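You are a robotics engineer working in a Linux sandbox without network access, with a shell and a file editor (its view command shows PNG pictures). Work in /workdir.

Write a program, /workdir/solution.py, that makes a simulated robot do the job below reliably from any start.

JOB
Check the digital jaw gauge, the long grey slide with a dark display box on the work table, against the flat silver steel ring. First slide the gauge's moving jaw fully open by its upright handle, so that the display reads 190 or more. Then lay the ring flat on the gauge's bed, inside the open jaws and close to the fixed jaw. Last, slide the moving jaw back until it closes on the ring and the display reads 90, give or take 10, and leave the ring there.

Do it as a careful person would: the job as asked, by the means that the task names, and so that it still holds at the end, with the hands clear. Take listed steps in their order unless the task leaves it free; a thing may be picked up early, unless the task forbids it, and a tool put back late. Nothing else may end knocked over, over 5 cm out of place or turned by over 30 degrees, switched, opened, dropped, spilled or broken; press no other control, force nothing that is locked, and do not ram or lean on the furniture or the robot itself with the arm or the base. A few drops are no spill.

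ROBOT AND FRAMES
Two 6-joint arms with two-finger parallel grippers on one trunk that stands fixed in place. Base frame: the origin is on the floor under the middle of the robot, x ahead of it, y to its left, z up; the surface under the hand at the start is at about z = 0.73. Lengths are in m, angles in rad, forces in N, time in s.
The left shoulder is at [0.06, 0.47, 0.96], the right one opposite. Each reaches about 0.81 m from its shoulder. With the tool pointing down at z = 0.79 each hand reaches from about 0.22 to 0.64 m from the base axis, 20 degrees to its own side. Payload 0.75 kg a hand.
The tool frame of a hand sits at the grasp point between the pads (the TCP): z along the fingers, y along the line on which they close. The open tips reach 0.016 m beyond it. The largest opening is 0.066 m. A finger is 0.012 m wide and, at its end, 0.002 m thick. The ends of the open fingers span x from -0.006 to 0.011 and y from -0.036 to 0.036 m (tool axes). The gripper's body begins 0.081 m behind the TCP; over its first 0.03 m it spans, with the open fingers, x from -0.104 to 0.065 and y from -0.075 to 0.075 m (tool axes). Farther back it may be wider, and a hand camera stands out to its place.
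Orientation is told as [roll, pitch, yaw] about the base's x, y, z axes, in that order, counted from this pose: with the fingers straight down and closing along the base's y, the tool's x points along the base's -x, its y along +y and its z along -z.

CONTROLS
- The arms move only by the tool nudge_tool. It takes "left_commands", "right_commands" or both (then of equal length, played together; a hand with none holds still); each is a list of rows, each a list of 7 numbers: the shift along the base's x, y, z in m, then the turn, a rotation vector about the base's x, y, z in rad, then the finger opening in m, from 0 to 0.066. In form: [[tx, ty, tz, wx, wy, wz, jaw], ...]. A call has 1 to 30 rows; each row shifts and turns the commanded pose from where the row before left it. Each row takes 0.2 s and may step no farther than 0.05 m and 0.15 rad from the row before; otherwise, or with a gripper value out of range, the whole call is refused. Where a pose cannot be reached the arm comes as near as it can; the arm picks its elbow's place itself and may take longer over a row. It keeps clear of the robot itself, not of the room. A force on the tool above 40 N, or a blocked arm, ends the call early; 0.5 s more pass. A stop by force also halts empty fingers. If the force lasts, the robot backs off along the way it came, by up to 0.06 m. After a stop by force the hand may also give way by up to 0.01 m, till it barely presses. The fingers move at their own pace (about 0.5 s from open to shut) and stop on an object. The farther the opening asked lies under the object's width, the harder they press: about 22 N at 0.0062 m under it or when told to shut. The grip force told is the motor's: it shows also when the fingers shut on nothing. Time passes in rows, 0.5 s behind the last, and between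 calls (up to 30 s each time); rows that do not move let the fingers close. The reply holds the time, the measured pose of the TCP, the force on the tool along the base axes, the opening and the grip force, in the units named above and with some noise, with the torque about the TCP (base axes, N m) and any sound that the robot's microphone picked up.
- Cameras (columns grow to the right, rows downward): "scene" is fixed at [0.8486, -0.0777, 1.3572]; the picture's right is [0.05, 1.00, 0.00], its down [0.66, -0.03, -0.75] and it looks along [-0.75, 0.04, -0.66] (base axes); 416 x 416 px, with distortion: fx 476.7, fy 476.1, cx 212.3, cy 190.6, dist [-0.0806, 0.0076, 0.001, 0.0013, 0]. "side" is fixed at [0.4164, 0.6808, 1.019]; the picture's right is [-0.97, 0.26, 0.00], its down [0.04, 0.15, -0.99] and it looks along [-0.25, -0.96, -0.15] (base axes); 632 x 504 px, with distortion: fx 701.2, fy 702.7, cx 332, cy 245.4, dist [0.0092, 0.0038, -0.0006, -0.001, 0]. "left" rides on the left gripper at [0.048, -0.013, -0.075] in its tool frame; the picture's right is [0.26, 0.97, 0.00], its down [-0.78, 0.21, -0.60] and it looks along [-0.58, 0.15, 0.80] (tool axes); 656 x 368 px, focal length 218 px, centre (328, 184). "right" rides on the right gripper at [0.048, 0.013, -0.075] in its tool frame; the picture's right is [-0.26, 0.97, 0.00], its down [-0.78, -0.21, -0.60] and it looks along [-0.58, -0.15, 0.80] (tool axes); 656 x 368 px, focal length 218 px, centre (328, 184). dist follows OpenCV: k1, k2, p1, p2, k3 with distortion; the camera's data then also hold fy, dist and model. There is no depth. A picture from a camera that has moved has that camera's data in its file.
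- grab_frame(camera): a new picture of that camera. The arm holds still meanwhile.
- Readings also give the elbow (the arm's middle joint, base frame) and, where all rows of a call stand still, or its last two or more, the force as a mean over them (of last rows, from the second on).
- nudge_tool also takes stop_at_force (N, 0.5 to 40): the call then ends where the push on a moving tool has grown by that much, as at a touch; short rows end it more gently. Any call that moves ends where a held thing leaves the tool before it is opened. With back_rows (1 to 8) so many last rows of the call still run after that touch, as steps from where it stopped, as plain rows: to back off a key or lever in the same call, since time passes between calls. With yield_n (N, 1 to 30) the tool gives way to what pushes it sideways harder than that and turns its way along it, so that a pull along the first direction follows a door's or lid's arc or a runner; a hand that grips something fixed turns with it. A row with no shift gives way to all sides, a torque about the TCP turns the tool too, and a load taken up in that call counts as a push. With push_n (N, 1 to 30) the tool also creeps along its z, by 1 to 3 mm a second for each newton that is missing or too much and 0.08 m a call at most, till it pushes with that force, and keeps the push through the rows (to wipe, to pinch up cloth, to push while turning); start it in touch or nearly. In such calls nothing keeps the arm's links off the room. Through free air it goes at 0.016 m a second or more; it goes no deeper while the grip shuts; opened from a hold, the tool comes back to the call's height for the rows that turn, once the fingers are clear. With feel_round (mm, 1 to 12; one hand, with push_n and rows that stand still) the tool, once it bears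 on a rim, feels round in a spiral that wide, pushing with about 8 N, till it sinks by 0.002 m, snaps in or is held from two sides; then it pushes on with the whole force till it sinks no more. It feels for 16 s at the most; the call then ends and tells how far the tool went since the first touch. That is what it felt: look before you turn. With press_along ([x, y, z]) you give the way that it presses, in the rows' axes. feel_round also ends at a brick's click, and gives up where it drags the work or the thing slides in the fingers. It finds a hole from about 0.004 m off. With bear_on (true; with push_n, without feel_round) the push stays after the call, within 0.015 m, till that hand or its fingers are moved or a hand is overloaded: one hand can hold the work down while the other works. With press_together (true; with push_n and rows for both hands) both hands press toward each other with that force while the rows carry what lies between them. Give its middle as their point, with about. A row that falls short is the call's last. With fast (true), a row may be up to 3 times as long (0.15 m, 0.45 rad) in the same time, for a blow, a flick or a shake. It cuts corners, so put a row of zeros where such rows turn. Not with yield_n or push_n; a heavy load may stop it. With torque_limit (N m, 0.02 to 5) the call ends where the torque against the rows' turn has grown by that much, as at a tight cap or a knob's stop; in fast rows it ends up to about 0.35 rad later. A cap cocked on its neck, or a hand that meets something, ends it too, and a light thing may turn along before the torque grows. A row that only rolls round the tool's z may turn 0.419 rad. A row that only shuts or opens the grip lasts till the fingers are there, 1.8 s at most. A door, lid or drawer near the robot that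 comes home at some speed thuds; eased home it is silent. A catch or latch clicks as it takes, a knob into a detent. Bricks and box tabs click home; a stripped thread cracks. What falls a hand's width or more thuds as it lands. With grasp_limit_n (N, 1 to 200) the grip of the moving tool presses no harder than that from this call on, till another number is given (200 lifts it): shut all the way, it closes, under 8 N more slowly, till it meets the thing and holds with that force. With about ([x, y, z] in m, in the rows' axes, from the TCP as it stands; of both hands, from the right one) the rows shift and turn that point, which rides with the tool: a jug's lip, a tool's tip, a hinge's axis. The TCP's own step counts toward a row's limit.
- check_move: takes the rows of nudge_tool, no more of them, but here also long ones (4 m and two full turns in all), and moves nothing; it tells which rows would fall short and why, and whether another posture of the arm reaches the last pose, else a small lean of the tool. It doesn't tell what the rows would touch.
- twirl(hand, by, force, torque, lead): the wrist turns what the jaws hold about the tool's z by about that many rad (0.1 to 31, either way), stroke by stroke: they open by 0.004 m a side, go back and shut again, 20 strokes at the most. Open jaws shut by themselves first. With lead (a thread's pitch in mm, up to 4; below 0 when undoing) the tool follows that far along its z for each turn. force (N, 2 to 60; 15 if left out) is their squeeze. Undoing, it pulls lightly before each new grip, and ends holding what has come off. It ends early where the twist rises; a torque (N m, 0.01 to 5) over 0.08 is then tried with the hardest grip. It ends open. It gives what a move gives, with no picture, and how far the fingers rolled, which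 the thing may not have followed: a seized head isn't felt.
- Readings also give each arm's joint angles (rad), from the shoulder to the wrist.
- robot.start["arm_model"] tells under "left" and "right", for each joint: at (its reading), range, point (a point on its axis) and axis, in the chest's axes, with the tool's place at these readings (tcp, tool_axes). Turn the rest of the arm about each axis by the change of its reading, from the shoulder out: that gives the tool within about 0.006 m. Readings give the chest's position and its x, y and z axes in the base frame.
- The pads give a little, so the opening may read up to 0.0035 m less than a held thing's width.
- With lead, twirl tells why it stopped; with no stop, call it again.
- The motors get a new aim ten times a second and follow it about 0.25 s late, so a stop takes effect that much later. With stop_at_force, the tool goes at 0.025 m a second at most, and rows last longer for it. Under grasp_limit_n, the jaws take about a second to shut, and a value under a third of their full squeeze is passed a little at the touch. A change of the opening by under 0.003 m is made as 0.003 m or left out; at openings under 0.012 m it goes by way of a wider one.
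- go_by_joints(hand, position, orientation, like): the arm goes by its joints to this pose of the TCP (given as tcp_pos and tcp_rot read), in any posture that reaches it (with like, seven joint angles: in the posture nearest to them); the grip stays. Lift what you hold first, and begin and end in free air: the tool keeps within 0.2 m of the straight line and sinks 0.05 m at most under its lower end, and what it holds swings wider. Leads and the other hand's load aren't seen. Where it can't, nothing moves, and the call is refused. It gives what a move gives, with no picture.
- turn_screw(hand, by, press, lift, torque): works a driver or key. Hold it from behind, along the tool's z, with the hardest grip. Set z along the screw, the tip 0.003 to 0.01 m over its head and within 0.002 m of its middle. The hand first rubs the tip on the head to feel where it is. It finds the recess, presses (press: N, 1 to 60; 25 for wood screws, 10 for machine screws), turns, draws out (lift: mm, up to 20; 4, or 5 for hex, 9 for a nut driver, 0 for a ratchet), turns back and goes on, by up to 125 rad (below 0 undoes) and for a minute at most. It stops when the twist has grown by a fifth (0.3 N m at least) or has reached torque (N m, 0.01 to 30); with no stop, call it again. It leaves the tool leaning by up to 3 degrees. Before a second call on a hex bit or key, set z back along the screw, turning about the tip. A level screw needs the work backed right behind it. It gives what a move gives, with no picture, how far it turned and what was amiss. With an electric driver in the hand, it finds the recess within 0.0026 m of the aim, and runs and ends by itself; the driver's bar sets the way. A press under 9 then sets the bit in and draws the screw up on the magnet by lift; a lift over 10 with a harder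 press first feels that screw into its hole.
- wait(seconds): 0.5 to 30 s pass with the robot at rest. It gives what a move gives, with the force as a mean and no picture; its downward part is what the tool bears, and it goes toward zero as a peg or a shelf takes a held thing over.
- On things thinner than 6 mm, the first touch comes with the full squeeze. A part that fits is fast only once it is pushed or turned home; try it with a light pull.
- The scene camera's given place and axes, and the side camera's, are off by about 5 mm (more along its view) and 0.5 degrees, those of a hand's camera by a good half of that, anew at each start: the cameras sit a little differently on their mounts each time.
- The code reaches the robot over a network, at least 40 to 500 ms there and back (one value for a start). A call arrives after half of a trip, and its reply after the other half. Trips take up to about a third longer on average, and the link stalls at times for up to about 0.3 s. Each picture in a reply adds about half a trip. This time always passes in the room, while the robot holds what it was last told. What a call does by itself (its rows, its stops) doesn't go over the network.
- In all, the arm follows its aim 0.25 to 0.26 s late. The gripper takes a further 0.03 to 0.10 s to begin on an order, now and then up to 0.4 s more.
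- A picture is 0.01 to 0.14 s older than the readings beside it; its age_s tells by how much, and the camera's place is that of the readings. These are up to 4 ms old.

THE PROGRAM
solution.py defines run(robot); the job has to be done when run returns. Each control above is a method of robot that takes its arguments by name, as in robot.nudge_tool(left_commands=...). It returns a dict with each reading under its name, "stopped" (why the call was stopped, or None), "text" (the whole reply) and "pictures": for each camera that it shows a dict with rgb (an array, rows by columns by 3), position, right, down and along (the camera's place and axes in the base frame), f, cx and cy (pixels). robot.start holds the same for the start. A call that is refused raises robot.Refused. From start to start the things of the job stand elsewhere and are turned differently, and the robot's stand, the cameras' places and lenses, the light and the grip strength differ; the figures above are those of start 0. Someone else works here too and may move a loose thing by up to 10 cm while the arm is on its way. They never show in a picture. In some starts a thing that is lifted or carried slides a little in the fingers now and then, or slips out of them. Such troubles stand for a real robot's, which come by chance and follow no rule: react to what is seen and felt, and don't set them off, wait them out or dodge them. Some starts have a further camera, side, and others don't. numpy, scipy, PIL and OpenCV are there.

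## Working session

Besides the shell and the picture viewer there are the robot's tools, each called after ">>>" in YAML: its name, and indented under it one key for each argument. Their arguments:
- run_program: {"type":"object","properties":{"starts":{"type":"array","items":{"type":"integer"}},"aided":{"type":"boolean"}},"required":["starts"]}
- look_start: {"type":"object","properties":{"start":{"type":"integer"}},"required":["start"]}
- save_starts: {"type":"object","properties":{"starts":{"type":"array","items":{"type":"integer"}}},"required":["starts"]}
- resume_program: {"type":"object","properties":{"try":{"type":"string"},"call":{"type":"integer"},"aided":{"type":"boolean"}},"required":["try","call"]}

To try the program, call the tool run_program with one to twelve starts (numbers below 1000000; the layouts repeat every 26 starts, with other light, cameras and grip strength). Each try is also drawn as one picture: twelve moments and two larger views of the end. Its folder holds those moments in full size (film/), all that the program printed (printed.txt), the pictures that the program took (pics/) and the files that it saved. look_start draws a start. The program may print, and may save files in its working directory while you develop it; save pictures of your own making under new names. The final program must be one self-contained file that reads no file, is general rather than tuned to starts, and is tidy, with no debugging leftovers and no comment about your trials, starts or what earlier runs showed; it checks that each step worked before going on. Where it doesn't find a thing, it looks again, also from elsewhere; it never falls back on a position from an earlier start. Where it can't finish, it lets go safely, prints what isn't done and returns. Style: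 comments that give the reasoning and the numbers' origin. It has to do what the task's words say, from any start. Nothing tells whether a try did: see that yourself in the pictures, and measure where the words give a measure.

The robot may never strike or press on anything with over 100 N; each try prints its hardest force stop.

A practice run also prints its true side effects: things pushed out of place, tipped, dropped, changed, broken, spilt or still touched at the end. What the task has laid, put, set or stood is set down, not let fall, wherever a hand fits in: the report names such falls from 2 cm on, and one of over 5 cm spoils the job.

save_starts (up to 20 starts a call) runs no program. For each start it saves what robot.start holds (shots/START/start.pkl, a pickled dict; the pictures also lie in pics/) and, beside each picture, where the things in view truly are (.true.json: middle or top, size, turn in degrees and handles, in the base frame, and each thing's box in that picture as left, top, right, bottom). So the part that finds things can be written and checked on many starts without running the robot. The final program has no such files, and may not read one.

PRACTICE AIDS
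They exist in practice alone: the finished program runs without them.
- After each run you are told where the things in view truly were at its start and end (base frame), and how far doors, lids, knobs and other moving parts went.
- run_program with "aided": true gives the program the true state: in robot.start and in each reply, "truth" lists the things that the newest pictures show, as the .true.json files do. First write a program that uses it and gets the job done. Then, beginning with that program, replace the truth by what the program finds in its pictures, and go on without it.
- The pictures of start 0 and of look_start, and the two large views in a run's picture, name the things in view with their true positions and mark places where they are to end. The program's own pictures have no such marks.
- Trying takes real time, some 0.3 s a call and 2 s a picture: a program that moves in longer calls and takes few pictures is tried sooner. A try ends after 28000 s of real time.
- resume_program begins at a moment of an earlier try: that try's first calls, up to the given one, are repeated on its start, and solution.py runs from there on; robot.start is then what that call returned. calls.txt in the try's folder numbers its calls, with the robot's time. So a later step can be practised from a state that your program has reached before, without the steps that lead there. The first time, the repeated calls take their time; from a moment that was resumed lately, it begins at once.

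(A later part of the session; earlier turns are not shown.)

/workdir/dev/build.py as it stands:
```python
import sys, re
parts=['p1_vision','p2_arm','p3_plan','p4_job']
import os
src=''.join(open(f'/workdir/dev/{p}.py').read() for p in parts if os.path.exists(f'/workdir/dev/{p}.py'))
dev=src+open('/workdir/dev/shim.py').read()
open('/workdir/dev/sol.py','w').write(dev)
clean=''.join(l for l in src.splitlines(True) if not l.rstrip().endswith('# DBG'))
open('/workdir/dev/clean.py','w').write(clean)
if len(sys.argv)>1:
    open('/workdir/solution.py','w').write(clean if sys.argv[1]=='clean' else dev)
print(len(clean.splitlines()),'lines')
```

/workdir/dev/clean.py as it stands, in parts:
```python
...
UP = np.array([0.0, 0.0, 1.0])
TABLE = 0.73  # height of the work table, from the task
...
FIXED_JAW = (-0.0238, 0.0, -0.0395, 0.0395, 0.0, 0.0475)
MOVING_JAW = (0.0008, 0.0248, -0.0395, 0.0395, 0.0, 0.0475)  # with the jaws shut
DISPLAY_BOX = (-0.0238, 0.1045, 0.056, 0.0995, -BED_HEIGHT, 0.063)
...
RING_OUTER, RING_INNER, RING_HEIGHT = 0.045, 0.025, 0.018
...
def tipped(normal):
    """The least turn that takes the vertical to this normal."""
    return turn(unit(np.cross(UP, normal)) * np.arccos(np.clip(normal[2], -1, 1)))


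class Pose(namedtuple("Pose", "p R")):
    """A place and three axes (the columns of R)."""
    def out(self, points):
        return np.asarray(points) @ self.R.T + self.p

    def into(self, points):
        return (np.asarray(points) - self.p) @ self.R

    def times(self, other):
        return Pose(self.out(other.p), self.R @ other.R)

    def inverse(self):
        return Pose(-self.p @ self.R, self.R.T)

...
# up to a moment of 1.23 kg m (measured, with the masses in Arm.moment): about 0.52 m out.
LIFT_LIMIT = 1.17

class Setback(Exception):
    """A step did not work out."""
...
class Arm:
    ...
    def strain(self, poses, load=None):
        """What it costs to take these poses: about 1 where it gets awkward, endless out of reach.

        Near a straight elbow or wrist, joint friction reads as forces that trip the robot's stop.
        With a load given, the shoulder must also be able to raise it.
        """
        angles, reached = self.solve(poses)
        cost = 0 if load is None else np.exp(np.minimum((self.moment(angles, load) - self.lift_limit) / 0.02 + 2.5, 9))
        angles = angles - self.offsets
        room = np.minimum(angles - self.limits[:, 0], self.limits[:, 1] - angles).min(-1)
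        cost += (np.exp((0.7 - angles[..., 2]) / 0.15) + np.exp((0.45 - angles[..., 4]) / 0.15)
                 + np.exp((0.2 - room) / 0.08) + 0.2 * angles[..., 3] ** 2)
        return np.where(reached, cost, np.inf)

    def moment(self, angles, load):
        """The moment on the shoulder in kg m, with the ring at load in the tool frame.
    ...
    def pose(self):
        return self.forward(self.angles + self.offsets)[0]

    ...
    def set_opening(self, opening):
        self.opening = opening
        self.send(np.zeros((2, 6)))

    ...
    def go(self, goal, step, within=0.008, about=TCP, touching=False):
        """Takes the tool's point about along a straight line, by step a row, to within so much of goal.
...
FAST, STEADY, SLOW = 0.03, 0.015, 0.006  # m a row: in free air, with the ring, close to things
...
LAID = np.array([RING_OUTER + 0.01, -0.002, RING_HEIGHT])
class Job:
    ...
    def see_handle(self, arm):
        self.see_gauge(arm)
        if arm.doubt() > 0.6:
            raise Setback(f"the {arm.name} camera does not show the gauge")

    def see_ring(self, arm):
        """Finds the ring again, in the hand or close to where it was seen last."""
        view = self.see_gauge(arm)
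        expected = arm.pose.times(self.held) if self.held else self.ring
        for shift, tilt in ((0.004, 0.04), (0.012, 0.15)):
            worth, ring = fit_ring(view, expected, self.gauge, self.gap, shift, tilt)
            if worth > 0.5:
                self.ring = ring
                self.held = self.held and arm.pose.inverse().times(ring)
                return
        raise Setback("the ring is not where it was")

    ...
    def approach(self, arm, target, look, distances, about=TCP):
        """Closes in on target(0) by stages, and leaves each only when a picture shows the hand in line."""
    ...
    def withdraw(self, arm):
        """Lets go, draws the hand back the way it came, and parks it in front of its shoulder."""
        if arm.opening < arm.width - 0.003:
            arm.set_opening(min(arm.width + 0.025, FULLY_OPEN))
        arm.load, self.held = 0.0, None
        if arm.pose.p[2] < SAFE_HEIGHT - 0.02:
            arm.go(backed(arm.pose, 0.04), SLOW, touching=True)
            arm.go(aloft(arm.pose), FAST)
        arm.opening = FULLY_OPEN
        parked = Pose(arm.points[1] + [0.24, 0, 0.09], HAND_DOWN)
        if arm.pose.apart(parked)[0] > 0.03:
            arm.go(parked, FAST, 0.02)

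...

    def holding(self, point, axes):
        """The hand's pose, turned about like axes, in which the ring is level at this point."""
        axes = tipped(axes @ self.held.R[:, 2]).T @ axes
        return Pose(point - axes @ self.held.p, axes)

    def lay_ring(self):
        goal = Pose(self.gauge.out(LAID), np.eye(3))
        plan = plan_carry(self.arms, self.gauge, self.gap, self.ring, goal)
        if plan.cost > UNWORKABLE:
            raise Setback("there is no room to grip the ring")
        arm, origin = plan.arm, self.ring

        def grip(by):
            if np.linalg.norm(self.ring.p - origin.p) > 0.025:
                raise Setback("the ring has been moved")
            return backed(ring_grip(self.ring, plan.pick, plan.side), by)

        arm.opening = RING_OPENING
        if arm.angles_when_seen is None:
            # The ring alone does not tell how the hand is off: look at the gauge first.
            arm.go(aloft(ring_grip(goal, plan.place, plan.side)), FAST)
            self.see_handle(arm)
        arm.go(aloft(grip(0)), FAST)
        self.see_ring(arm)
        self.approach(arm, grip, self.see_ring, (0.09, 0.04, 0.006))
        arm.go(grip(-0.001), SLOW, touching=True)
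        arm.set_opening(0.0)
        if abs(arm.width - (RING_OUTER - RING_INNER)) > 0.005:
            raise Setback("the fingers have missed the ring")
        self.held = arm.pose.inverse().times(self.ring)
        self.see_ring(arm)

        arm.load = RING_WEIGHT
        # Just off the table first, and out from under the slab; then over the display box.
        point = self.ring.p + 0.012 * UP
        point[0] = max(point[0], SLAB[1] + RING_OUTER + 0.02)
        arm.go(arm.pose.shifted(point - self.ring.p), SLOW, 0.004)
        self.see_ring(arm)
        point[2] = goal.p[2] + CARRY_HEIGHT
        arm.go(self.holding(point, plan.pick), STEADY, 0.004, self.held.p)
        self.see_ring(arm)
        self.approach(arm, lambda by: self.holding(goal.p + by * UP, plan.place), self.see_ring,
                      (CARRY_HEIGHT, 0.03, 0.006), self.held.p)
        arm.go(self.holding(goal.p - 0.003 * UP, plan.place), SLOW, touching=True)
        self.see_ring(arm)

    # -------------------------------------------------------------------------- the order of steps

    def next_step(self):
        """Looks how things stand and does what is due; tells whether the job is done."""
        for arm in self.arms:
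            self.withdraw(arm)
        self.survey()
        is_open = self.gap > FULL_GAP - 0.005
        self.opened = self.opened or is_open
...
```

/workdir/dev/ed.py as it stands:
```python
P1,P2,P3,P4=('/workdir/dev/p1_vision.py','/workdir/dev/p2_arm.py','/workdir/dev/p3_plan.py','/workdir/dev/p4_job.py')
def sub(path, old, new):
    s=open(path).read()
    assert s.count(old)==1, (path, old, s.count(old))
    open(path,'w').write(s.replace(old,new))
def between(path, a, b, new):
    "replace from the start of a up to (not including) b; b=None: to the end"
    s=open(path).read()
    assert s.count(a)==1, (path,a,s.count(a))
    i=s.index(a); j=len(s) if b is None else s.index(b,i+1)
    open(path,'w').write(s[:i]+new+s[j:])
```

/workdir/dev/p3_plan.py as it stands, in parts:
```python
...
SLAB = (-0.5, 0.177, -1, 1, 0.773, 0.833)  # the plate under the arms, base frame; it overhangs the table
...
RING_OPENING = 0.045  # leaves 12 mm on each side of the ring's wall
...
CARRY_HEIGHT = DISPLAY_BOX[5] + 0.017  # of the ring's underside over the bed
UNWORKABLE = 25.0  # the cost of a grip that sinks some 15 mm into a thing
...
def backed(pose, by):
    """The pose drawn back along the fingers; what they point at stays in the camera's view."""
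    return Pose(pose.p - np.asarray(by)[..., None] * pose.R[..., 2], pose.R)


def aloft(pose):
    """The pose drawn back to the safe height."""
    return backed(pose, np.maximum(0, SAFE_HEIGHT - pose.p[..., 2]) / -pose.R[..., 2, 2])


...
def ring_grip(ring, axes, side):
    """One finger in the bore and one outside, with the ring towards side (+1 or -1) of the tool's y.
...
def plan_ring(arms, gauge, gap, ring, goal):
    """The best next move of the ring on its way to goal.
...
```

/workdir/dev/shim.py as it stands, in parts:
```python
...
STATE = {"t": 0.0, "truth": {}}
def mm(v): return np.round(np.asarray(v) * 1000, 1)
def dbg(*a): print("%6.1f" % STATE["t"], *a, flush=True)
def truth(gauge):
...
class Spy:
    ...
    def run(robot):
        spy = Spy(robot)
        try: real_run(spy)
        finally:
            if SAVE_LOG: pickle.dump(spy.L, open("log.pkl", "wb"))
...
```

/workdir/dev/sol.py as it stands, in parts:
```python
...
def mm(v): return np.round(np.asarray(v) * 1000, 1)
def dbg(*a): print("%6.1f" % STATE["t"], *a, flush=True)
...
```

```bash
cd /workdir; export OMP_NUM_THREADS=1; cat > /tmp/e.py <<'E'
import sys; sys.path.insert(0,'/workdir/dev')
from ed import *
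sub(P2,'LIFT_LIMIT = 1.17','LIFT_LIMIT = 1.21')
sub(P2,'/ 0.02 + 2.5, 9))','/ 0.02 + 4.2, 9))')
sub(P4,'arm.load, self.held = 0.0, None','arm.load = self.held = None')
between(P4,'    def holding(self',"    # -------------------------------------------------------------------------- the order of steps",'''    def holding(self, point, axes):
        """The hand's pose, turned about like axes, in which the ring is level at this point."""
        axes = tipped(axes @ self.held.R[:, 2]).T @ axes
        return Pose(point - axes @ self.held.p, axes)

    def grip_ring(self, move, goal):
        arm, origin = move.arm, self.ring

        def grip(by):
            if np.linalg.norm(self.ring.p - origin.p) > 0.025:
                raise Setback("the ring has been moved")
            return backed(ring_grip(self.ring, move.pick, move.side), by)

        arm.opening = RING_OPENING
        if arm.angles_when_seen is None:
            # The ring alone does not tell how the hand is off: look at the gauge first.
            arm.go(aloft(ring_grip(goal, move.place, move.side)), FAST)
            self.see_handle(arm)
        arm.go(aloft(grip(0)), FAST)
        self.see_ring(arm)
        self.approach(arm, grip, self.see_ring, (0.09, 0.04, 0.006))
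        arm.go(grip(-0.001), SLOW, touching=True)
        arm.set_opening(0.0)
        self.held = arm.pose.inverse().times(self.ring)
        self.check_hold(arm)

    def check_hold(self, arm):
        if abs(arm.width - (RING_OUTER - RING_INNER)) > 0.006:
            self.held = None
            raise Setback("the ring is not in the fingers")
        try:
            self.see_ring(arm)
        except Setback:
            # The fingers hide much of it, but their opening shows that it is there.
            self.ring = arm.pose.times(self.held)

    def drag(self, arm, point, axes, within):
        """Slides the ring to point over what it lies on, with a look every 0.05 m."""
        for _ in range(8):
            way = point - self.ring.p
            distance = np.linalg.norm(way[:2])
            dbg("drag", mm(way))  # DBG
            if distance < within:
                return
            to = np.r_[self.ring.p[:2] + way[:2] * min(1, 0.05 / distance), point[2] - 0.001]
            arm.go(self.holding(to, axes), SLOW, about=self.held.p, touching=True)
            self.check_hold(arm)
        raise Setback("the ring does not slide")

    def headroom(self):
        """How far the ring may sink before it comes within 8 mm of a part of the gauge, or down on the bed."""
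        u, v, z = self.gauge.into(self.ring.p)
        floor = 0.0
        for (u0, u1, v0, v1, _, top), at in ((FIXED_JAW, u), (DISPLAY_BOX, u), (MOVING_JAW, u - self.gap)):
            if np.hypot(max(u0 - at, at - u1, 0), max(v0 - v, v - v1, 0)) < RING_OUTER + 0.002:
                floor = max(floor, top + 0.008)
        return z - RING_HEIGHT - floor

    def carry(self, move):
        """Lifts the ring over the display box and sets it down on the bed, with a look after each leg."""
        arm, goal = move.arm, move.to.p
        for _ in range(16):
            arm.load = self.held.p
            *aside, height = self.ring.p - goal
            dbg("carry", mm(self.gauge.into(self.ring.p) - LAID), "M %.2f" % arm.moment(arm.angles + arm.offsets, arm.load))  # DBG
            if np.linalg.norm(aside) < 0.03:
                if height < 0.012:
                    break
                # The shoulder cannot draw the ring back up, so each correction comes with a step down.
                drop = np.clip(self.headroom(), 0, min(0.03, height - 0.007))
                point, axes, step = goal + (height - drop) * UP, move.place, SLOW
            elif height > CARRY_HEIGHT - 0.01:
                point, axes, step = goal + CARRY_HEIGHT * UP, move.place, STEADY
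            else:
                # Just off the table at first, and out from under the slab.
                point, axes, step = self.ring.p + 0.012 * UP, move.pick, SLOW
                point[0] = max(point[0], SLAB[1] + RING_OUTER + 0.02)
                if self.ring.p[2] > TABLE + RING_HEIGHT + 0.005:
                    point[2] = goal[2] + CARRY_HEIGHT
            try:
                arm.go(self.holding(point, axes), step, 0.004, self.held.p)
            except Setback as setback:
                print("Stopped:", setback)
                arm.lift_limit -= 0.03
            self.check_hold(arm)
        else:
            raise Setback("the ring does not come into place")
        arm.go(self.holding(goal - 0.002 * UP, move.place), SLOW, about=self.held.p, touching=True)
        # Aiming as for an empty hand lets the bed take the weight.
        arm.load = None
        arm.go(self.holding(goal - 0.001 * UP, move.place), SLOW, about=self.held.p, touching=True)
        self.check_hold(arm)
        self.drag(arm, goal, move.place, 0.005)

    def lay_ring(self):
        goal = Pose(self.gauge.out(LAID), np.eye(3))
        move = plan_ring(self.arms, self.gauge, self.gap, self.ring, goal)
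        if move.cost > UNWORKABLE:
            raise Setback("there is no room to grip the ring")
        self.grip_ring(move, goal)
        if move.lifted:
            self.carry(move)
        else:
            self.drag(move.arm, move.to.p, move.pick, 0.012)

''')
E
python3 /tmp/e.py; python3 dev/build.py dev
```

```text
1092 lines
```

>>> run_program:
  starts: [1]
  aided: true

```text
start 1: the program ran to its end; ended at 151 s after 88 calls; force stops 0; side effects: none; picture: runs/014_start1/film.png
truly, at the start (base frame, m): sliding gauge jaw middle [0.549, -0.248, 0.782], slid to 0.19 (shut 0.0, open 0.2); ring gauge middle [0.313, -0.145, 0.739], turned -179.0 degrees; jaw gauge bed top [0.541, -0.217, 0.752], turned 103.0 degrees; aluminium blank middle [0.394, -0.418, 0.801], turned 90.0 degrees; digital kitchen scale middle [0.425, 0.146, 0.739], turned 103.0 degrees; nylon blank middle [0.417, -0.513, 0.801], turned 90.0 degrees; digital kitchen scale tare button middle [0.496, 0.219, 0.749], slid to -0.0 (shut 0.0, open 0.002); chip brush middle [0.228, 0.243, 0.738], turned -177.0 degrees; blank tray middle [0.464, -0.502, 0.745], turned 103.0 degrees; stepped pin middle [0.629, 0.153, 0.792], turned 90.0 degrees; aluminium blank middle [0.439, -0.609, 0.801], turned 90.0 degrees; stepped pin middle [0.72, 0.071, 0.792], turned 90.0 degrees; aluminium blank middle [0.711, -0.064, 0.793], turned 90.0 degrees; steel v-block middle [0.707, -0.486, 0.758], turned 107.0 degrees; brass slug middle [0.716, -0.217, 0.75], turned 90.0 degrees; rubber stamp middle [0.502, 0.39, 0.769], turned 103.0 degrees
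truly, at the end (base frame, m): sliding gauge jaw middle [0.53, -0.171, 0.782], slid to 0.1104 (shut 0.0, open 0.2); ring gauge middle [0.547, -0.226, 0.761], turned 169.0 degrees; jaw gauge bed top [0.541, -0.217, 0.752], turned 103.0 degrees; aluminium blank middle [0.394, -0.418, 0.801], turned 90.0 degrees; nylon blank middle [0.417, -0.513, 0.801], turned 90.0 degrees; aluminium blank middle [0.439, -0.609, 0.801], turned 90.0 degrees; blank tray middle [0.464, -0.502, 0.745], turned 103.0 degrees; ink pad middle [0.441, 0.519, 0.738], turned 103.0 degrees; rubber stamp middle [0.502, 0.39, 0.769], turned 103.0 degrees; chip brush middle [0.228, 0.243, 0.738], turned -177.0 degrees; digital kitchen scale tare button middle [0.496, 0.219, 0.749], slid to -0.0 (shut 0.0, open 0.002)
truly, parts that move: sliding gauge jaw slides from 0 (shut) to 200 (open) mm: 190 at the start, -0 to 190.5 on the way, 110.4 at the end; digital kitchen scale tare button slides from 0 (shut) to 2 (open) mm: -0 at the start, -0 to -0 on the way, -0 at the end; small spray bottle trigger turns from 0 (shut) to 20 (open) degrees: -0 at the start, -0 to -0 on the way, -0 at the end
q 0.66 n 214 move [ 0.8 -1.3  2. ] [2.2 5.1 3.5] doubt [0.3 0.9 0.2 3.6 3.5 3.2 0.8] gap 104.7  TRUE ring [52.2 -3.4 18. ] tilt 0 gap 105.2
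 138.4   offsets [ -6.3  27.  -47.6  10.4  17.4 -42.1] tcp in gauge [122.3  -5.1  77.7]
 138.4 leg ask 43.0 moved 40.3 gap 104.7 trail 0.0  TRUE ring [52.2 -3.4 18. ] tilt 0 gap 105.2
 140.8     #82 right [0.5335, -0.1652, 0.8306] F [19.6, 16.9, -3.2] w 0.0273 22.3
 140.8    follow right 4 way [-1 -1  1  1 -1 -1] short [-8.3 -3.6  5.6  0.3  5.3 -7. ] fric [ 3.5 23.9  9.3  1.9  2.7  2.8] droop [  1.2 -15.6 -18.2   4.9   7.   -4.7] err [ 0.6 -5.3 -0.2 -6.4  5.  -2.4] False
 140.8     #83 grab_frame {'camera': 'right'}
 140.8   register q 0.64 n 232 move [ 0.4 -0.6  0.3] [ 2.2 -0.4  1.5] doubt [0.3 0.7 0.2 3.  3.5 2.3 0.7] gap 90.0  TRUE ring [44.9 -3.8 18. ] tilt 0 gap 90.1
 140.8   offsets [ -4.1  28.5 -49.5   6.4  19.7 -36.4] tcp in gauge [107.7  -5.2  77.5]
 140.8 leg ask 20.5 moved 14.7 gap 90.0 trail 2.7  TRUE ring [44.9 -3.8 18. ] tilt 0 gap 90.1
 142.9     #84 right [0.5351, -0.1694, 0.8322] F [16.7, 12.0, -6.2] w 0.0524 0.1
 145.3     #85 right [0.5212, -0.1748, 0.8708] F [14.0, 8.2, -4.9] w 0.0524 0.1
 145.3    follow right 7 way [ 1 -1  1  1  1 -1] short [  2.3   3.9   0.8 -12.9  -2.1  13.9] fric [ 3.5 23.9  9.3  1.9  2.7  2.8] droop [  1.2 -15.6 -18.2   4.9   7.   -4.7] err [ 0.2 -0.5 -2.1 -6.4 -2.3 -4.9] False
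 147.0     #86 right [0.4998, -0.1839, 0.9324] F [17.3, 12.3, -2.5] w 0.0524 0.0
 147.0    follow right 3 way [ 1 -1  1  1  1 -1] short [ 1.9  7.5 -1.7 -9.5  3.5 11.8] fric [ 3.5 23.9  9.3  1.9  2.7  2.8] droop [  1.2 -15.6 -18.2   4.9   7.   -4.7] err [ 0.  -0.6 -3.5 -8.8  4.2 -6.2] True
 150.6     #87 right [0.2911, -0.4717, 1.051] F [12.5, 1.9, 5.3] w 0.0659 0.1
 150.6    follow right 13 way [-1 -1  1  1  1 -1] short [ 3.4 18.6 16.   2.4 -7.6  2.3] fric [ 3.5 23.9  9.3  1.9  2.7  2.8] droop [  3.1  -8.1 -19.9  -4.7  10.4   7.2] err [-0.3  1.3 -9.1  2.4 27.   1. ] True
 150.6     #88 grab_frame {'camera': 'scene'}
 150.6   register q 0.66 n 689 move [ 0.1 -0.  -1.8] [ 1.9 -8.6  1.3] doubt [0.7 0.5 1.7 4.8 7.1 2.7 3. ] gap None  TRUE ring [44.9 -3.8 18. ] tilt 0 gap 89.6
 150.6 survey ring q 0.87 [44.7 -3.9 18.1] [ 0.5547 -0.2236  0.7701] tilt [  9.2 -11.1] gap 90.0  TRUE ring [44.9 -3.8 18. ] tilt 0 gap 89.6
 150.6   register q 0.67 n 790 move [-0.1  0.1 -0.3] [ 0.6 -1.9 -0.1] doubt [0.5 0.4 1.2 3.5 4.3 2.4 0.7] gap 90.1  TRUE ring [44.9 -3.8 18. ] tilt 0 gap 89.6
Done: the jaw is closed on the ring.
```

View /workdir/runs/014_start1/film.png

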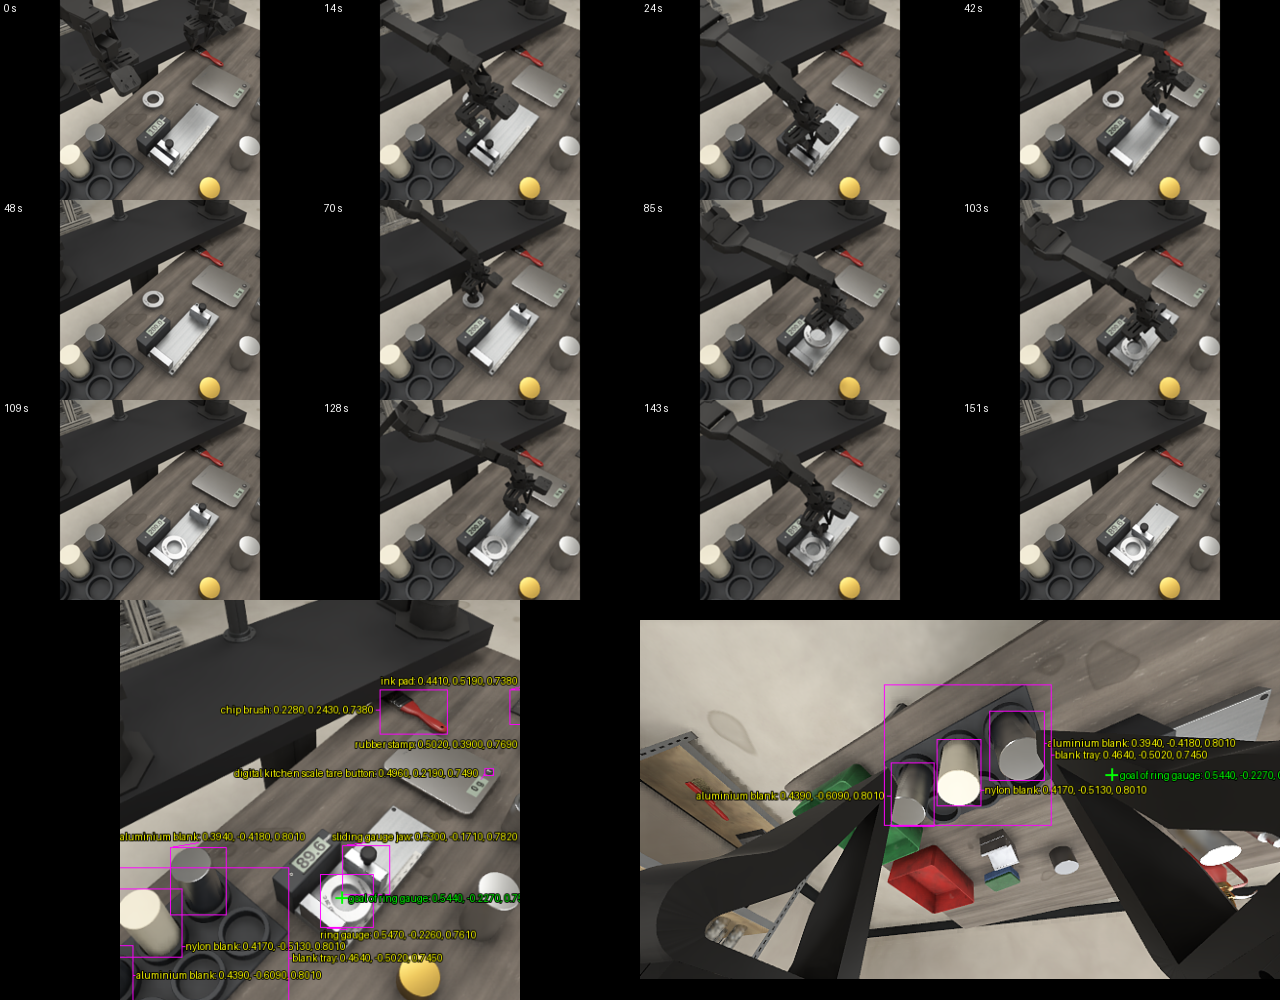

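```bash
cd /workdir; grep -E "stroke|leg ask|carry|drag|stage|Setback|Stopped|survey|option|ring q" runs/014_start1/printed.txt | cut -c1-220
```

```text
   6.5 survey ring q 0.98 [177.7 206.4  -3.3] [ 0.3195 -0.1423  0.7487] tilt [ 9.3 -3.6] gap 10.0  TRUE ring [176.4 206.   -4. ] tilt 0 gap 10.0
   6.5 stroke right yaw 10 lean 15 to 0.200 [1.2 0.6 0.5 0.5 0.6 0.7 1.3] [inf 1.9 1.9 1.9 1.9 2.  1.3]
  18.4 stage 0.045 miss [-0.8 -1.3 -1.1] 6.0
  21.6 stage 0.0 miss [1.4 0.1 0.6] 8.7
  26.7 leg ask 52.0 moved 49.0 gap 58.5 trail 2.0  TRUE ring [176.4 206.   -4. ] tilt 0 gap 57.2
  29.6 leg ask 53.0 moved 52.2 gap 110.6 trail 3.0  TRUE ring [176.4 206.   -4. ] tilt 0 gap 107.7
  32.5 leg ask 50.8 moved 48.5 gap 159.1 trail 0.8  TRUE ring [176.4 206.   -4. ] tilt 0 gap 156.9
  34.9 leg ask 31.2 moved 28.4 gap 187.5 trail 2.4  TRUE ring [176.4 206.   -4. ] tilt 0 gap 186.5
  37.3 leg ask 18.3 moved 13.3 gap 200.8 trail 2.8  TRUE ring [176.4 206.   -4. ] tilt 0 gap 200.0
  48.1 survey ring q 0.98 [178.5 206.8  -3.8] [ 0.319  -0.1417  0.7482] tilt [12.2 -3.1] gap 200.0  TRUE ring [176.4 206.   -4. ] tilt 0 gap 200.0
  48.1 option 2.1 right -1 carry 2.1 right -1 lean -5 yaw 20 -> 10
  48.1 option 2.7 right 1 carry 2.2 right -1 lean 0 yaw 30 -> 20
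  48.1 option 3.1 right 1 carry 2.3 right 1 lean 0 yaw -170 -> -170
  48.1 option 3.7 right -1 carry 2.4 right 1 lean 0 yaw -170 -> -170
  48.1 option 4.3 right -1 carry 2.7 right 1 lean 0 yaw -170 -> -170
  48.1 option 5.2 right -1 carry 2.9 right -1 lean -5 yaw -0 -> 10
  58.3   ring q 0.96 [178.3 206.3  -1.9] tilt [7.9 2.9] moved [ 0.5 -0.1  1.9] in tool [ -2.1 -26.4 172.4] [ -73.3    2.8 -997.3]  TRUE ring [176.4 206.   -4. ] tilt 0 gap 200.0
  62.5   ring q 0.92 [176.9 205.4  -2.4] tilt [8.6 8.1] moved [ 1.2 -1.2 -0.5] in tool [  2.  -36.9  90.7] [ -94.    13.8 -995.5]  TRUE ring [176.4 206.   -4. ] tilt 0 gap 200.0
  62.5 stage 0.09 miss [-1.6  0.1  1.9] 19.7
  65.0   ring q 0.87 [176.5 205.3  -2.8] tilt [8.7 6.4] moved [ 0.2 -0.3 -0.4] in tool [  1.4 -34.7  39.5] [ -88.3    1.4 -996.1]  TRUE ring [176.4 206.   -4. ] tilt 0 gap 200.0
  65.0 stage 0.04 miss [-0.8 -0.6  0.2] 2.3
  67.9   ring q 0.90 [175.8 207.2  -1.1] tilt [-4.6  9.9] moved [-1.7 -1.2  1.7] in tool [  1.8 -36.3   5.6] [ -72.5   11.2 -997.3]  TRUE ring [176.4 206.   -4. ] tilt 0 gap 200.0
  67.9 stage 0.006 miss [-0.8  1.   0.7] 18.5
  71.5   ring q 0.73 [177.8 208.6  -0.4] tilt [-6.1  7.1] moved [-0.7  2.   0.1] in tool [  0.9 -34.2  -0.5] [ -84.3    5.5 -996.4]  TRUE ring [178.6 206.5  -4. ] tilt 0 gap 200.0
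  71.5 carry [122.8 210.6 -18.4] M 1.01
  75.0   ring q 0.78 [177.9 210.5  12.9] tilt [ 6.  -7.1] moved [-1.2 -0.9 -0.2] in tool [  2.3 -34.6  -0.4] [ -85.1   -0.6 -996.4]  TRUE ring [178.8 207.5   9. ] tilt 1 gap 200.0
  75.0 carry [122.9 212.5  -5.1] M 1.00
  79.8   ring q 0.73 [178.3 208.   96.3] tilt [-7.5 -6.3] moved [-0.2  0.  -0. ] in tool [  2.5 -34.6  -0.4] [ -84.4   -1.9 -996.4]  TRUE ring [180.6 206.   93. ] tilt 0 gap 200.0
  79.8 carry [123.3 210.   78.3] M 0.97
  85.0   ring q 0.74 [66.4 -4.4 97.6] tilt [-26.6  21.3] moved [ 0.1 -0.1 -0.1] in tool [  2.4 -34.7  -0.4] [ -79.5   -0.8 -996.8]  TRUE ring [64.1 -5.2 96. ] tilt 0 gap 200.0
  85.0 carry [11.4 -2.4 79.6] M 1.31
  88.0   ring q 0.75 [54.4 -3.3 67. ] tilt [-7.1 -7.6] moved [ 0.  -0.1 -0.1] in tool [  2.5 -34.8  -0.2] [ -74.    -1.7 -997.3]  TRUE ring [52.2 -3.4 66. ] tilt 2 gap 200.0
  88.0 carry [-0.6 -1.3 49. ] M 1.31
  91.0   ring q 0.43 [53.6  0.2 38.5] tilt [ 23.8 -11.9] moved [ 0.6 -0.4  0.3] in tool [  1.9 -35.3  -0.5] [-102.9  -19.3 -994.5]  TRUE ring [52.8 -0.5 38. ] tilt 2 gap 200.0
  91.0   ring q 0.43 [53.7  0.2 38.5] tilt [ 27.3 -12.8] moved [ 0.6 -0.4  0.3] in tool [  1.9 -35.2  -0.5] [-106.2  -20.7 -994.1]  TRUE ring [52.8 -0.5 38. ] tilt 2 gap 200.0
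  91.0 carry [-0.8  2.7 20.2] M 1.30
  93.5   ring q 0.47 [55.  -2.1 22.9] tilt [ 32.7 -18.9] moved [ 0.6 -0.4  0.2] in tool [  1.9 -35.3  -0.4] [-102.3  -17.5 -994.6]  TRUE ring [53.4 -2.7 23. ] tilt 3 gap 200.0
  93.5   ring q 0.47 [55.1 -2.1 22.9] tilt [ 36.5 -19.6] moved [ 0.6 -0.4  0.2] in tool [  1.9 -35.3  -0.4] [-105.9  -18.9 -994.2]  TRUE ring [53.4 -2.7 23. ] tilt 3 gap 200.0
  93.5 carry [0.6 0.4 4.7] M 1.31
  97.1   ring q 0.42 [53.3 -2.9 17.9] tilt [-3.2 -1.5] moved [ 0.4 -0.3  0.7] in tool [  2.1 -35.2  -0.9] [ -69.6   -6.2 -997.6]  TRUE ring [52.2 -3.4 18. ] tilt 0 gap 200.0
  97.1   ring q 0.42 [53.3 -2.9 17.9] tilt [-3.8 -1.9] moved [ 0.4 -0.3  0.7] in tool [  2.1 -35.2  -1. ] [ -68.9   -6.5 -997.6]  TRUE ring [52.2 -3.4 18. ] tilt 0 gap 200.0
  97.1 drag [-0.8  1.1  0.9]
 108.5 survey ring q 0.84 [53.1 -3.3 17.1] [ 0.5522 -0.2155  0.7691] tilt [13.9  6.2] gap 200.0  TRUE ring [52.2 -3.4 18. ] tilt 0 gap 200.0
 108.5 stroke right yaw 20 lean 20 to 0.090 [0.8 0.7 0.7 0.6 0.7 0.7 0.7] [inf 1.4 1.3 1.3 1.3 1.2 0.8]
 123.8 stage 0.045 miss [-0.2  1.8  1.2] 14.8
 130.7 stage 0.0 miss [0.6 1.4 0.5] 13.2
 135.8 leg ask 52.0 moved 52.9 gap 145.0 trail 2.0  TRUE ring [52.2 -3.4 18. ] tilt 0 gap 147.4
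 138.4 leg ask 43.0 moved 40.3 gap 104.7 trail 0.0  TRUE ring [52.2 -3.4 18. ] tilt 0 gap 105.2
 140.8 leg ask 20.5 moved 14.7 gap 90.0 trail 2.7  TRUE ring [44.9 -3.8 18. ] tilt 0 gap 90.1
 150.6 survey ring q 0.87 [44.7 -3.9 18.1] [ 0.5547 -0.2236  0.7701] tilt [  9.2 -11.1] gap 90.0  TRUE ring [44.9 -3.8 18. ] tilt 0 gap 89.6
```

```bash
cd /workdir; export OMP_NUM_THREADS=1; cat > /tmp/e.py <<'E'
import sys; sys.path.insert(0,'/workdir/dev')
from ed import *
S='/workdir/dev/shim.py'
sub(S,'def dbg(*a): print("%6.1f" % STATE["t"], *a, flush=True)','''OUT = [None]
def dbg(*a): print("%6.1f" % STATE["t"], *a, file=OUT[0], flush=True)
import builtins
def print(*a, **k):
    builtins.print(*a, **k)
    if "file" not in k and OUT[0]: dbg("PRINT", *a)''')
sub(S,'        spy = Spy(robot)\n','        spy = Spy(robot); OUT[0] = open("dbg.txt", "w")\n')
sub(P4,'            if worth > 0.5:\n                self.ring = ring\n                self.held','            # The fingers hide a part of a held ring, but neither can another thing be taken for it.\n            if worth > (0.33 if self.held else 0.5):\n                self.ring = ring\n                self.held')
E
python3 /tmp/e.py; python3 dev/build.py dev; du -sh runs/014_start1; df -h /workdir | tail -1
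```

```text
1093 lines
40M	runs/014_start1
/dev/vda        252G  1.8G   80G   3% /
```

>>> run_program:
  starts: [0,5,17,19,20]
  aided: true

```text
start 0: the program ran to its end; ended at 219 s after 150 calls; force stops 0; side effects: none; picture: runs/015_start0/film.png
truly, at the start (base frame, m): sliding gauge jaw middle [0.449, -0.098, 0.782], slid to 0.19 (shut 0.0, open 0.2); ring gauge middle [0.234, 0.041, 0.739], turned -1.0 degrees; jaw gauge bed top [0.441, -0.067, 0.752], turned 103.0 degrees; aluminium blank middle [0.294, -0.268, 0.801], turned 90.0 degrees; nylon blank middle [0.317, -0.363, 0.801], turned 90.0 degrees; blank tray middle [0.364, -0.352, 0.745], turned 103.0 degrees; aluminium blank middle [0.339, -0.459, 0.801], turned 90.0 degrees; steel v-block middle [0.607, -0.336, 0.758], turned 107.0 degrees; digital kitchen scale middle [0.325, 0.296, 0.739], turned 103.0 degrees; brass slug middle [0.616, -0.067, 0.75], turned 90.0 degrees; stepped pin middle [0.529, 0.303, 0.792], turned 90.0 degrees; aluminium blank middle [0.611, 0.086, 0.793], turned 90.0 degrees; digital kitchen scale tare button middle [0.396, 0.369, 0.749], slid to -0.0 (shut 0.0, open 0.002); steel slug middle [0.702, -0.17, 0.755], turned 90.0 degrees; stepped pin middle [0.62, 0.222, 0.792], turned 90.0 degrees; chip brush middle [0.128, 0.394, 0.738], turned -177.0 degrees
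truly, at the end (base frame, m): sliding gauge jaw middle [0.431, -0.021, 0.782], slid to 0.1108 (shut 0.0, open 0.2); ring gauge middle [0.449, -0.076, 0.761], turned 21.0 degrees; jaw gauge bed top [0.441, -0.067, 0.752], turned 103.0 degrees; aluminium blank middle [0.339, -0.459, 0.801], turned 90.0 degrees; nylon blank middle [0.317, -0.363, 0.801], turned 90.0 degrees; aluminium blank middle [0.294, -0.268, 0.801], turned 90.0 degrees; blank tray middle [0.364, -0.352, 0.745], turned 103.0 degrees; green parts bin middle [0.417, -0.617, 0.765], turned 105.0 degrees; digital kitchen scale middle [0.325, 0.296, 0.739], turned 103.0 degrees; chip brush middle [0.128, 0.394, 0.738], turned -177.0 degrees; stepped pin middle [0.529, 0.303, 0.792], turned 90.0 degrees
truly, parts that move: sliding gauge jaw slides from 0 (shut) to 200 (open) mm: 190 at the start, -0 to 190 on the way, 110.8 at the end; digital kitchen scale tare button slides from 0 (shut) to 2 (open) mm: -0 at the start, -0 to -0 on the way, -0 at the end
Done: the jaw is closed on the ring.

start 5: the program ran to its end; ended at 149 s after 82 calls; force stops 0; side effects: none; picture: runs/015_start5/film.png
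truly, at the start (base frame, m): sliding gauge jaw middle [0.457, 0.318, 0.782], slid to 0.19 (shut 0.0, open 0.2); ring gauge middle [0.221, 0.237, 0.739], turned 46.0 degrees; jaw gauge bed top [0.43, 0.335, 0.752], turned 148.0 degrees; aluminium blank middle [0.442, 0.563, 0.793], turned 135.0 degrees; aluminium blank middle [0.468, 0.089, 0.801], turned 135.0 degrees; stepped pin middle [0.353, 0.666, 0.792], turned 135.0 degrees; stepped pin middle [0.231, 0.659, 0.792], turned 135.0 degrees; nylon blank middle [0.552, 0.038, 0.801], turned 135.0 degrees; brass slug middle [0.554, 0.459, 0.75], turned 135.0 degrees; digital kitchen scale middle [0.091, 0.51, 0.739], turned 148.0 degrees; blank tray middle [0.577, 0.079, 0.745], turned 148.0 degrees; digital kitchen scale tare button middle [0.09, 0.612, 0.749], slid to -0.0 (shut 0.0, open 0.002); aluminium blank middle [0.635, -0.014, 0.801], turned 135.0 degrees; oil can middle [0.531, 0.742, 0.823], turned 135.0 degrees; steel slug middle [0.687, 0.446, 0.755], turned 135.0 degrees; small spray bottle middle [0.324, 0.878, 0.842], turned 135.0 degrees
truly, at the end (base frame, m): sliding gauge jaw middle [0.39, 0.36, 0.782], slid to 0.1111 (shut 0.0, open 0.2); ring gauge middle [0.441, 0.332, 0.761], turned 97.0 degrees; jaw gauge bed top [0.43, 0.335, 0.752], turned 148.0 degrees; aluminium blank middle [0.442, 0.563, 0.793], turned 135.0 degrees; stepped pin middle [0.231, 0.659, 0.792], turned 135.0 degrees; stepped pin middle [0.353, 0.666, 0.792], turned 135.0 degrees; digital kitchen scale middle [0.091, 0.51, 0.739], turned 148.0 degrees; digital kitchen scale tare button middle [0.09, 0.612, 0.749], slid to -0.0 (shut 0.0, open 0.002); brass slug middle [0.554, 0.459, 0.75], turned 135.0 degrees
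truly, parts that move: sliding gauge jaw slides from 0 (shut) to 200 (open) mm: 190 at the start, -0 to 190 on the way, 111.1 at the end; digital kitchen scale tare button slides from 0 (shut) to 2 (open) mm: -0 at the start, -0 to -0 on the way, -0 at the end
Done: the jaw is closed on the ring.

start 17: the program ran to its end; ended at 177 s after 110 calls; force stops 0; side effects: none; picture: runs/015_start17/film.png
truly, at the start (base frame, m): sliding gauge jaw middle [0.449, -0.048, 0.782], slid to 0.19 (shut 0.0, open 0.2); ring gauge middle [0.241, -0.004, 0.739], turned 89.0 degrees; jaw gauge bed top [0.441, -0.017, 0.752], turned 103.0 degrees; aluminium blank middle [0.294, -0.218, 0.801], turned 90.0 degrees; digital kitchen scale middle [0.325, 0.346, 0.739], turned 103.0 degrees; stepped pin middle [0.529, 0.353, 0.792], turned 90.0 degrees; nylon blank middle [0.317, -0.313, 0.801], turned 90.0 degrees; aluminium blank middle [0.611, 0.136, 0.793], turned 90.0 degrees; digital kitchen scale tare button middle [0.396, 0.419, 0.749], slid to -0.0 (shut 0.0, open 0.002); stepped pin middle [0.62, 0.271, 0.792], turned 90.0 degrees; blank tray middle [0.364, -0.302, 0.745], turned 103.0 degrees; aluminium blank middle [0.339, -0.409, 0.801], turned 90.0 degrees; brass slug middle [0.616, -0.017, 0.75], turned 90.0 degrees; chip brush middle [0.128, 0.443, 0.738], turned -177.0 degrees
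truly, at the end (base frame, m): sliding gauge jaw middle [0.43, 0.029, 0.782], slid to 0.1102 (shut 0.0, open 0.2); ring gauge middle [0.444, -0.027, 0.761], turned 129.0 degrees; jaw gauge bed top [0.441, -0.017, 0.752], turned 103.0 degrees; aluminium blank middle [0.339, -0.409, 0.801], turned 90.0 degrees; nylon blank middle [0.317, -0.313, 0.801], turned 90.0 degrees; digital kitchen scale tare button middle [0.396, 0.419, 0.749], slid to -0.0 (shut 0.0, open 0.002); green parts bin middle [0.416, -0.567, 0.765], turned 105.0 degrees; digital kitchen scale middle [0.325, 0.346, 0.739], turned 103.0 degrees; aluminium blank middle [0.294, -0.218, 0.801], turned 90.0 degrees; blank tray middle [0.364, -0.302, 0.745], turned 103.0 degrees; chip brush middle [0.128, 0.443, 0.738], turned -177.0 degrees; stepped pin middle [0.529, 0.353, 0.792], turned 90.0 degrees
truly, parts that move: sliding gauge jaw slides from 0 (shut) to 200 (open) mm: 190 at the start, -0 to 190.6 on the way, 110.2 at the end; digital kitchen scale tare button slides from 0 (shut) to 2 (open) mm: -0 at the start, -0 to -0 on the way, -0 at the end
Done: the jaw is closed on the ring.

start 19: the program ran to its end; ended at 192 s after 130 calls; force stops 1, the hardest at 40 N; side effects: none; picture: runs/015_start19/film.png
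truly, at the start (base frame, m): sliding gauge jaw middle [0.499, -0.048, 0.782], slid to 0.19 (shut 0.0, open 0.2); ring gauge middle [0.287, 0.035, 0.739], turned -1.0 degrees; jaw gauge bed top [0.491, -0.017, 0.752], turned 103.0 degrees; aluminium blank middle [0.344, -0.218, 0.801], turned 90.0 degrees; nylon blank middle [0.367, -0.313, 0.801], turned 90.0 degrees; digital kitchen scale middle [0.375, 0.346, 0.739], turned 103.0 degrees; blank tray middle [0.414, -0.302, 0.745], turned 103.0 degrees; aluminium blank middle [0.389, -0.409, 0.801], turned 90.0 degrees; digital kitchen scale tare button middle [0.446, 0.419, 0.749], slid to -0.0 (shut 0.0, open 0.002); stepped pin middle [0.579, 0.353, 0.792], turned 90.0 degrees; aluminium blank middle [0.661, 0.136, 0.793], turned 90.0 degrees; stepped pin middle [0.67, 0.271, 0.792], turned 90.0 degrees; chip brush middle [0.178, 0.443, 0.738], turned -177.0 degrees; brass slug middle [0.666, -0.017, 0.75], turned 90.0 degrees
truly, at the end (base frame, m): sliding gauge jaw middle [0.48, 0.029, 0.782], slid to 0.1106 (shut 0.0, open 0.2); ring gauge middle [0.496, -0.027, 0.761], turned -10.0 degrees; jaw gauge bed top [0.491, -0.017, 0.752], turned 103.0 degrees; aluminium blank middle [0.389, -0.409, 0.801], turned 90.0 degrees; nylon blank middle [0.367, -0.313, 0.801], turned 90.0 degrees; chip brush middle [0.178, 0.443, 0.738], turned -177.0 degrees; digital kitchen scale tare button middle [0.446, 0.419, 0.749], slid to -0.0 (shut 0.0, open 0.002); digital kitchen scale middle [0.375, 0.346, 0.739], turned 103.0 degrees; aluminium blank middle [0.344, -0.218, 0.801], turned 90.0 degrees; green parts bin middle [0.466, -0.567, 0.765], turned 105.0 degrees; blank tray middle [0.414, -0.302, 0.745], turned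 103.0 degrees; stepped pin middle [0.579, 0.353, 0.792], turned 90.0 degrees
truly, parts that move: sliding gauge jaw slides from 0 (shut) to 200 (open) mm: 190 at the start, -0 to 190 on the way, 110.6 at the end; digital kitchen scale tare button slides from 0 (shut) to 2 (open) mm: -0 at the start, -0 to -0 on the way, -0 at the end
Setback: stopped in row 3 (left hand): the force on the tool passed its limit at 40 N (the readings are from after the stop); the commanded pose is now the measured one
Done: the jaw is closed on the ring.

start 20: the program ran to its end; ended at 159 s after 109 calls; force stops 1, the hardest at 40 N; side effects: none; picture: runs/015_start20/film.png
truly, at the start (base frame, m): sliding gauge jaw middle [0.549, -0.098, 0.782], slid to 0.19 (shut 0.0, open 0.2); ring gauge middle [0.308, -0.026, 0.739], turned -180.0 degrees; jaw gauge bed top [0.541, -0.067, 0.752], turned 103.0 degrees; aluminium blank middle [0.394, -0.268, 0.801], turned 90.0 degrees; nylon blank middle [0.417, -0.363, 0.801], turned 90.0 degrees; blank tray middle [0.464, -0.352, 0.745], turned 103.0 degrees; aluminium blank middle [0.439, -0.459, 0.801], turned 90.0 degrees; digital kitchen scale middle [0.425, 0.296, 0.739], turned 103.0 degrees; chip brush middle [0.228, 0.394, 0.738], turned -177.0 degrees; digital kitchen scale tare button middle [0.496, 0.369, 0.749], slid to -0.0 (shut 0.0, open 0.002); stepped pin middle [0.629, 0.303, 0.792], turned 90.0 degrees; steel v-block middle [0.707, -0.336, 0.758], turned 107.0 degrees
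truly, at the end (base frame, m): sliding gauge jaw middle [0.531, -0.023, 0.782], slid to 0.1126 (shut 0.0, open 0.2); ring gauge middle [0.545, -0.077, 0.761], turned 88.0 degrees; jaw gauge bed top [0.541, -0.067, 0.752], turned 103.0 degrees; aluminium blank middle [0.439, -0.459, 0.801], turned 90.0 degrees; nylon blank middle [0.417, -0.363, 0.801], turned 90.0 degrees; chip brush middle [0.228, 0.394, 0.738], turned -177.0 degrees; aluminium blank middle [0.394, -0.268, 0.801], turned 90.0 degrees; digital kitchen scale tare button middle [0.496, 0.369, 0.749], slid to -0.0 (shut 0.0, open 0.002); digital kitchen scale middle [0.425, 0.296, 0.739], turned 103.0 degrees; blank tray middle [0.464, -0.352, 0.745], turned 103.0 degrees; green parts bin middle [0.517, -0.617, 0.765], turned 105.0 degrees
truly, parts that move: sliding gauge jaw slides from 0 (shut) to 200 (open) mm: 190 at the start, -0 to 190 on the way, 112.6 at the end; digital kitchen scale tare button slides from 0 (shut) to 2 (open) mm: -0 at the start, -0 to -0 on the way, -0 at the end
Setback: stopped in row 1 (right hand): the force on the tool passed its limit at 40 N (the readings are from after the stop); the commanded pose is now the measured one
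Done: the jaw is closed on the ring.
```

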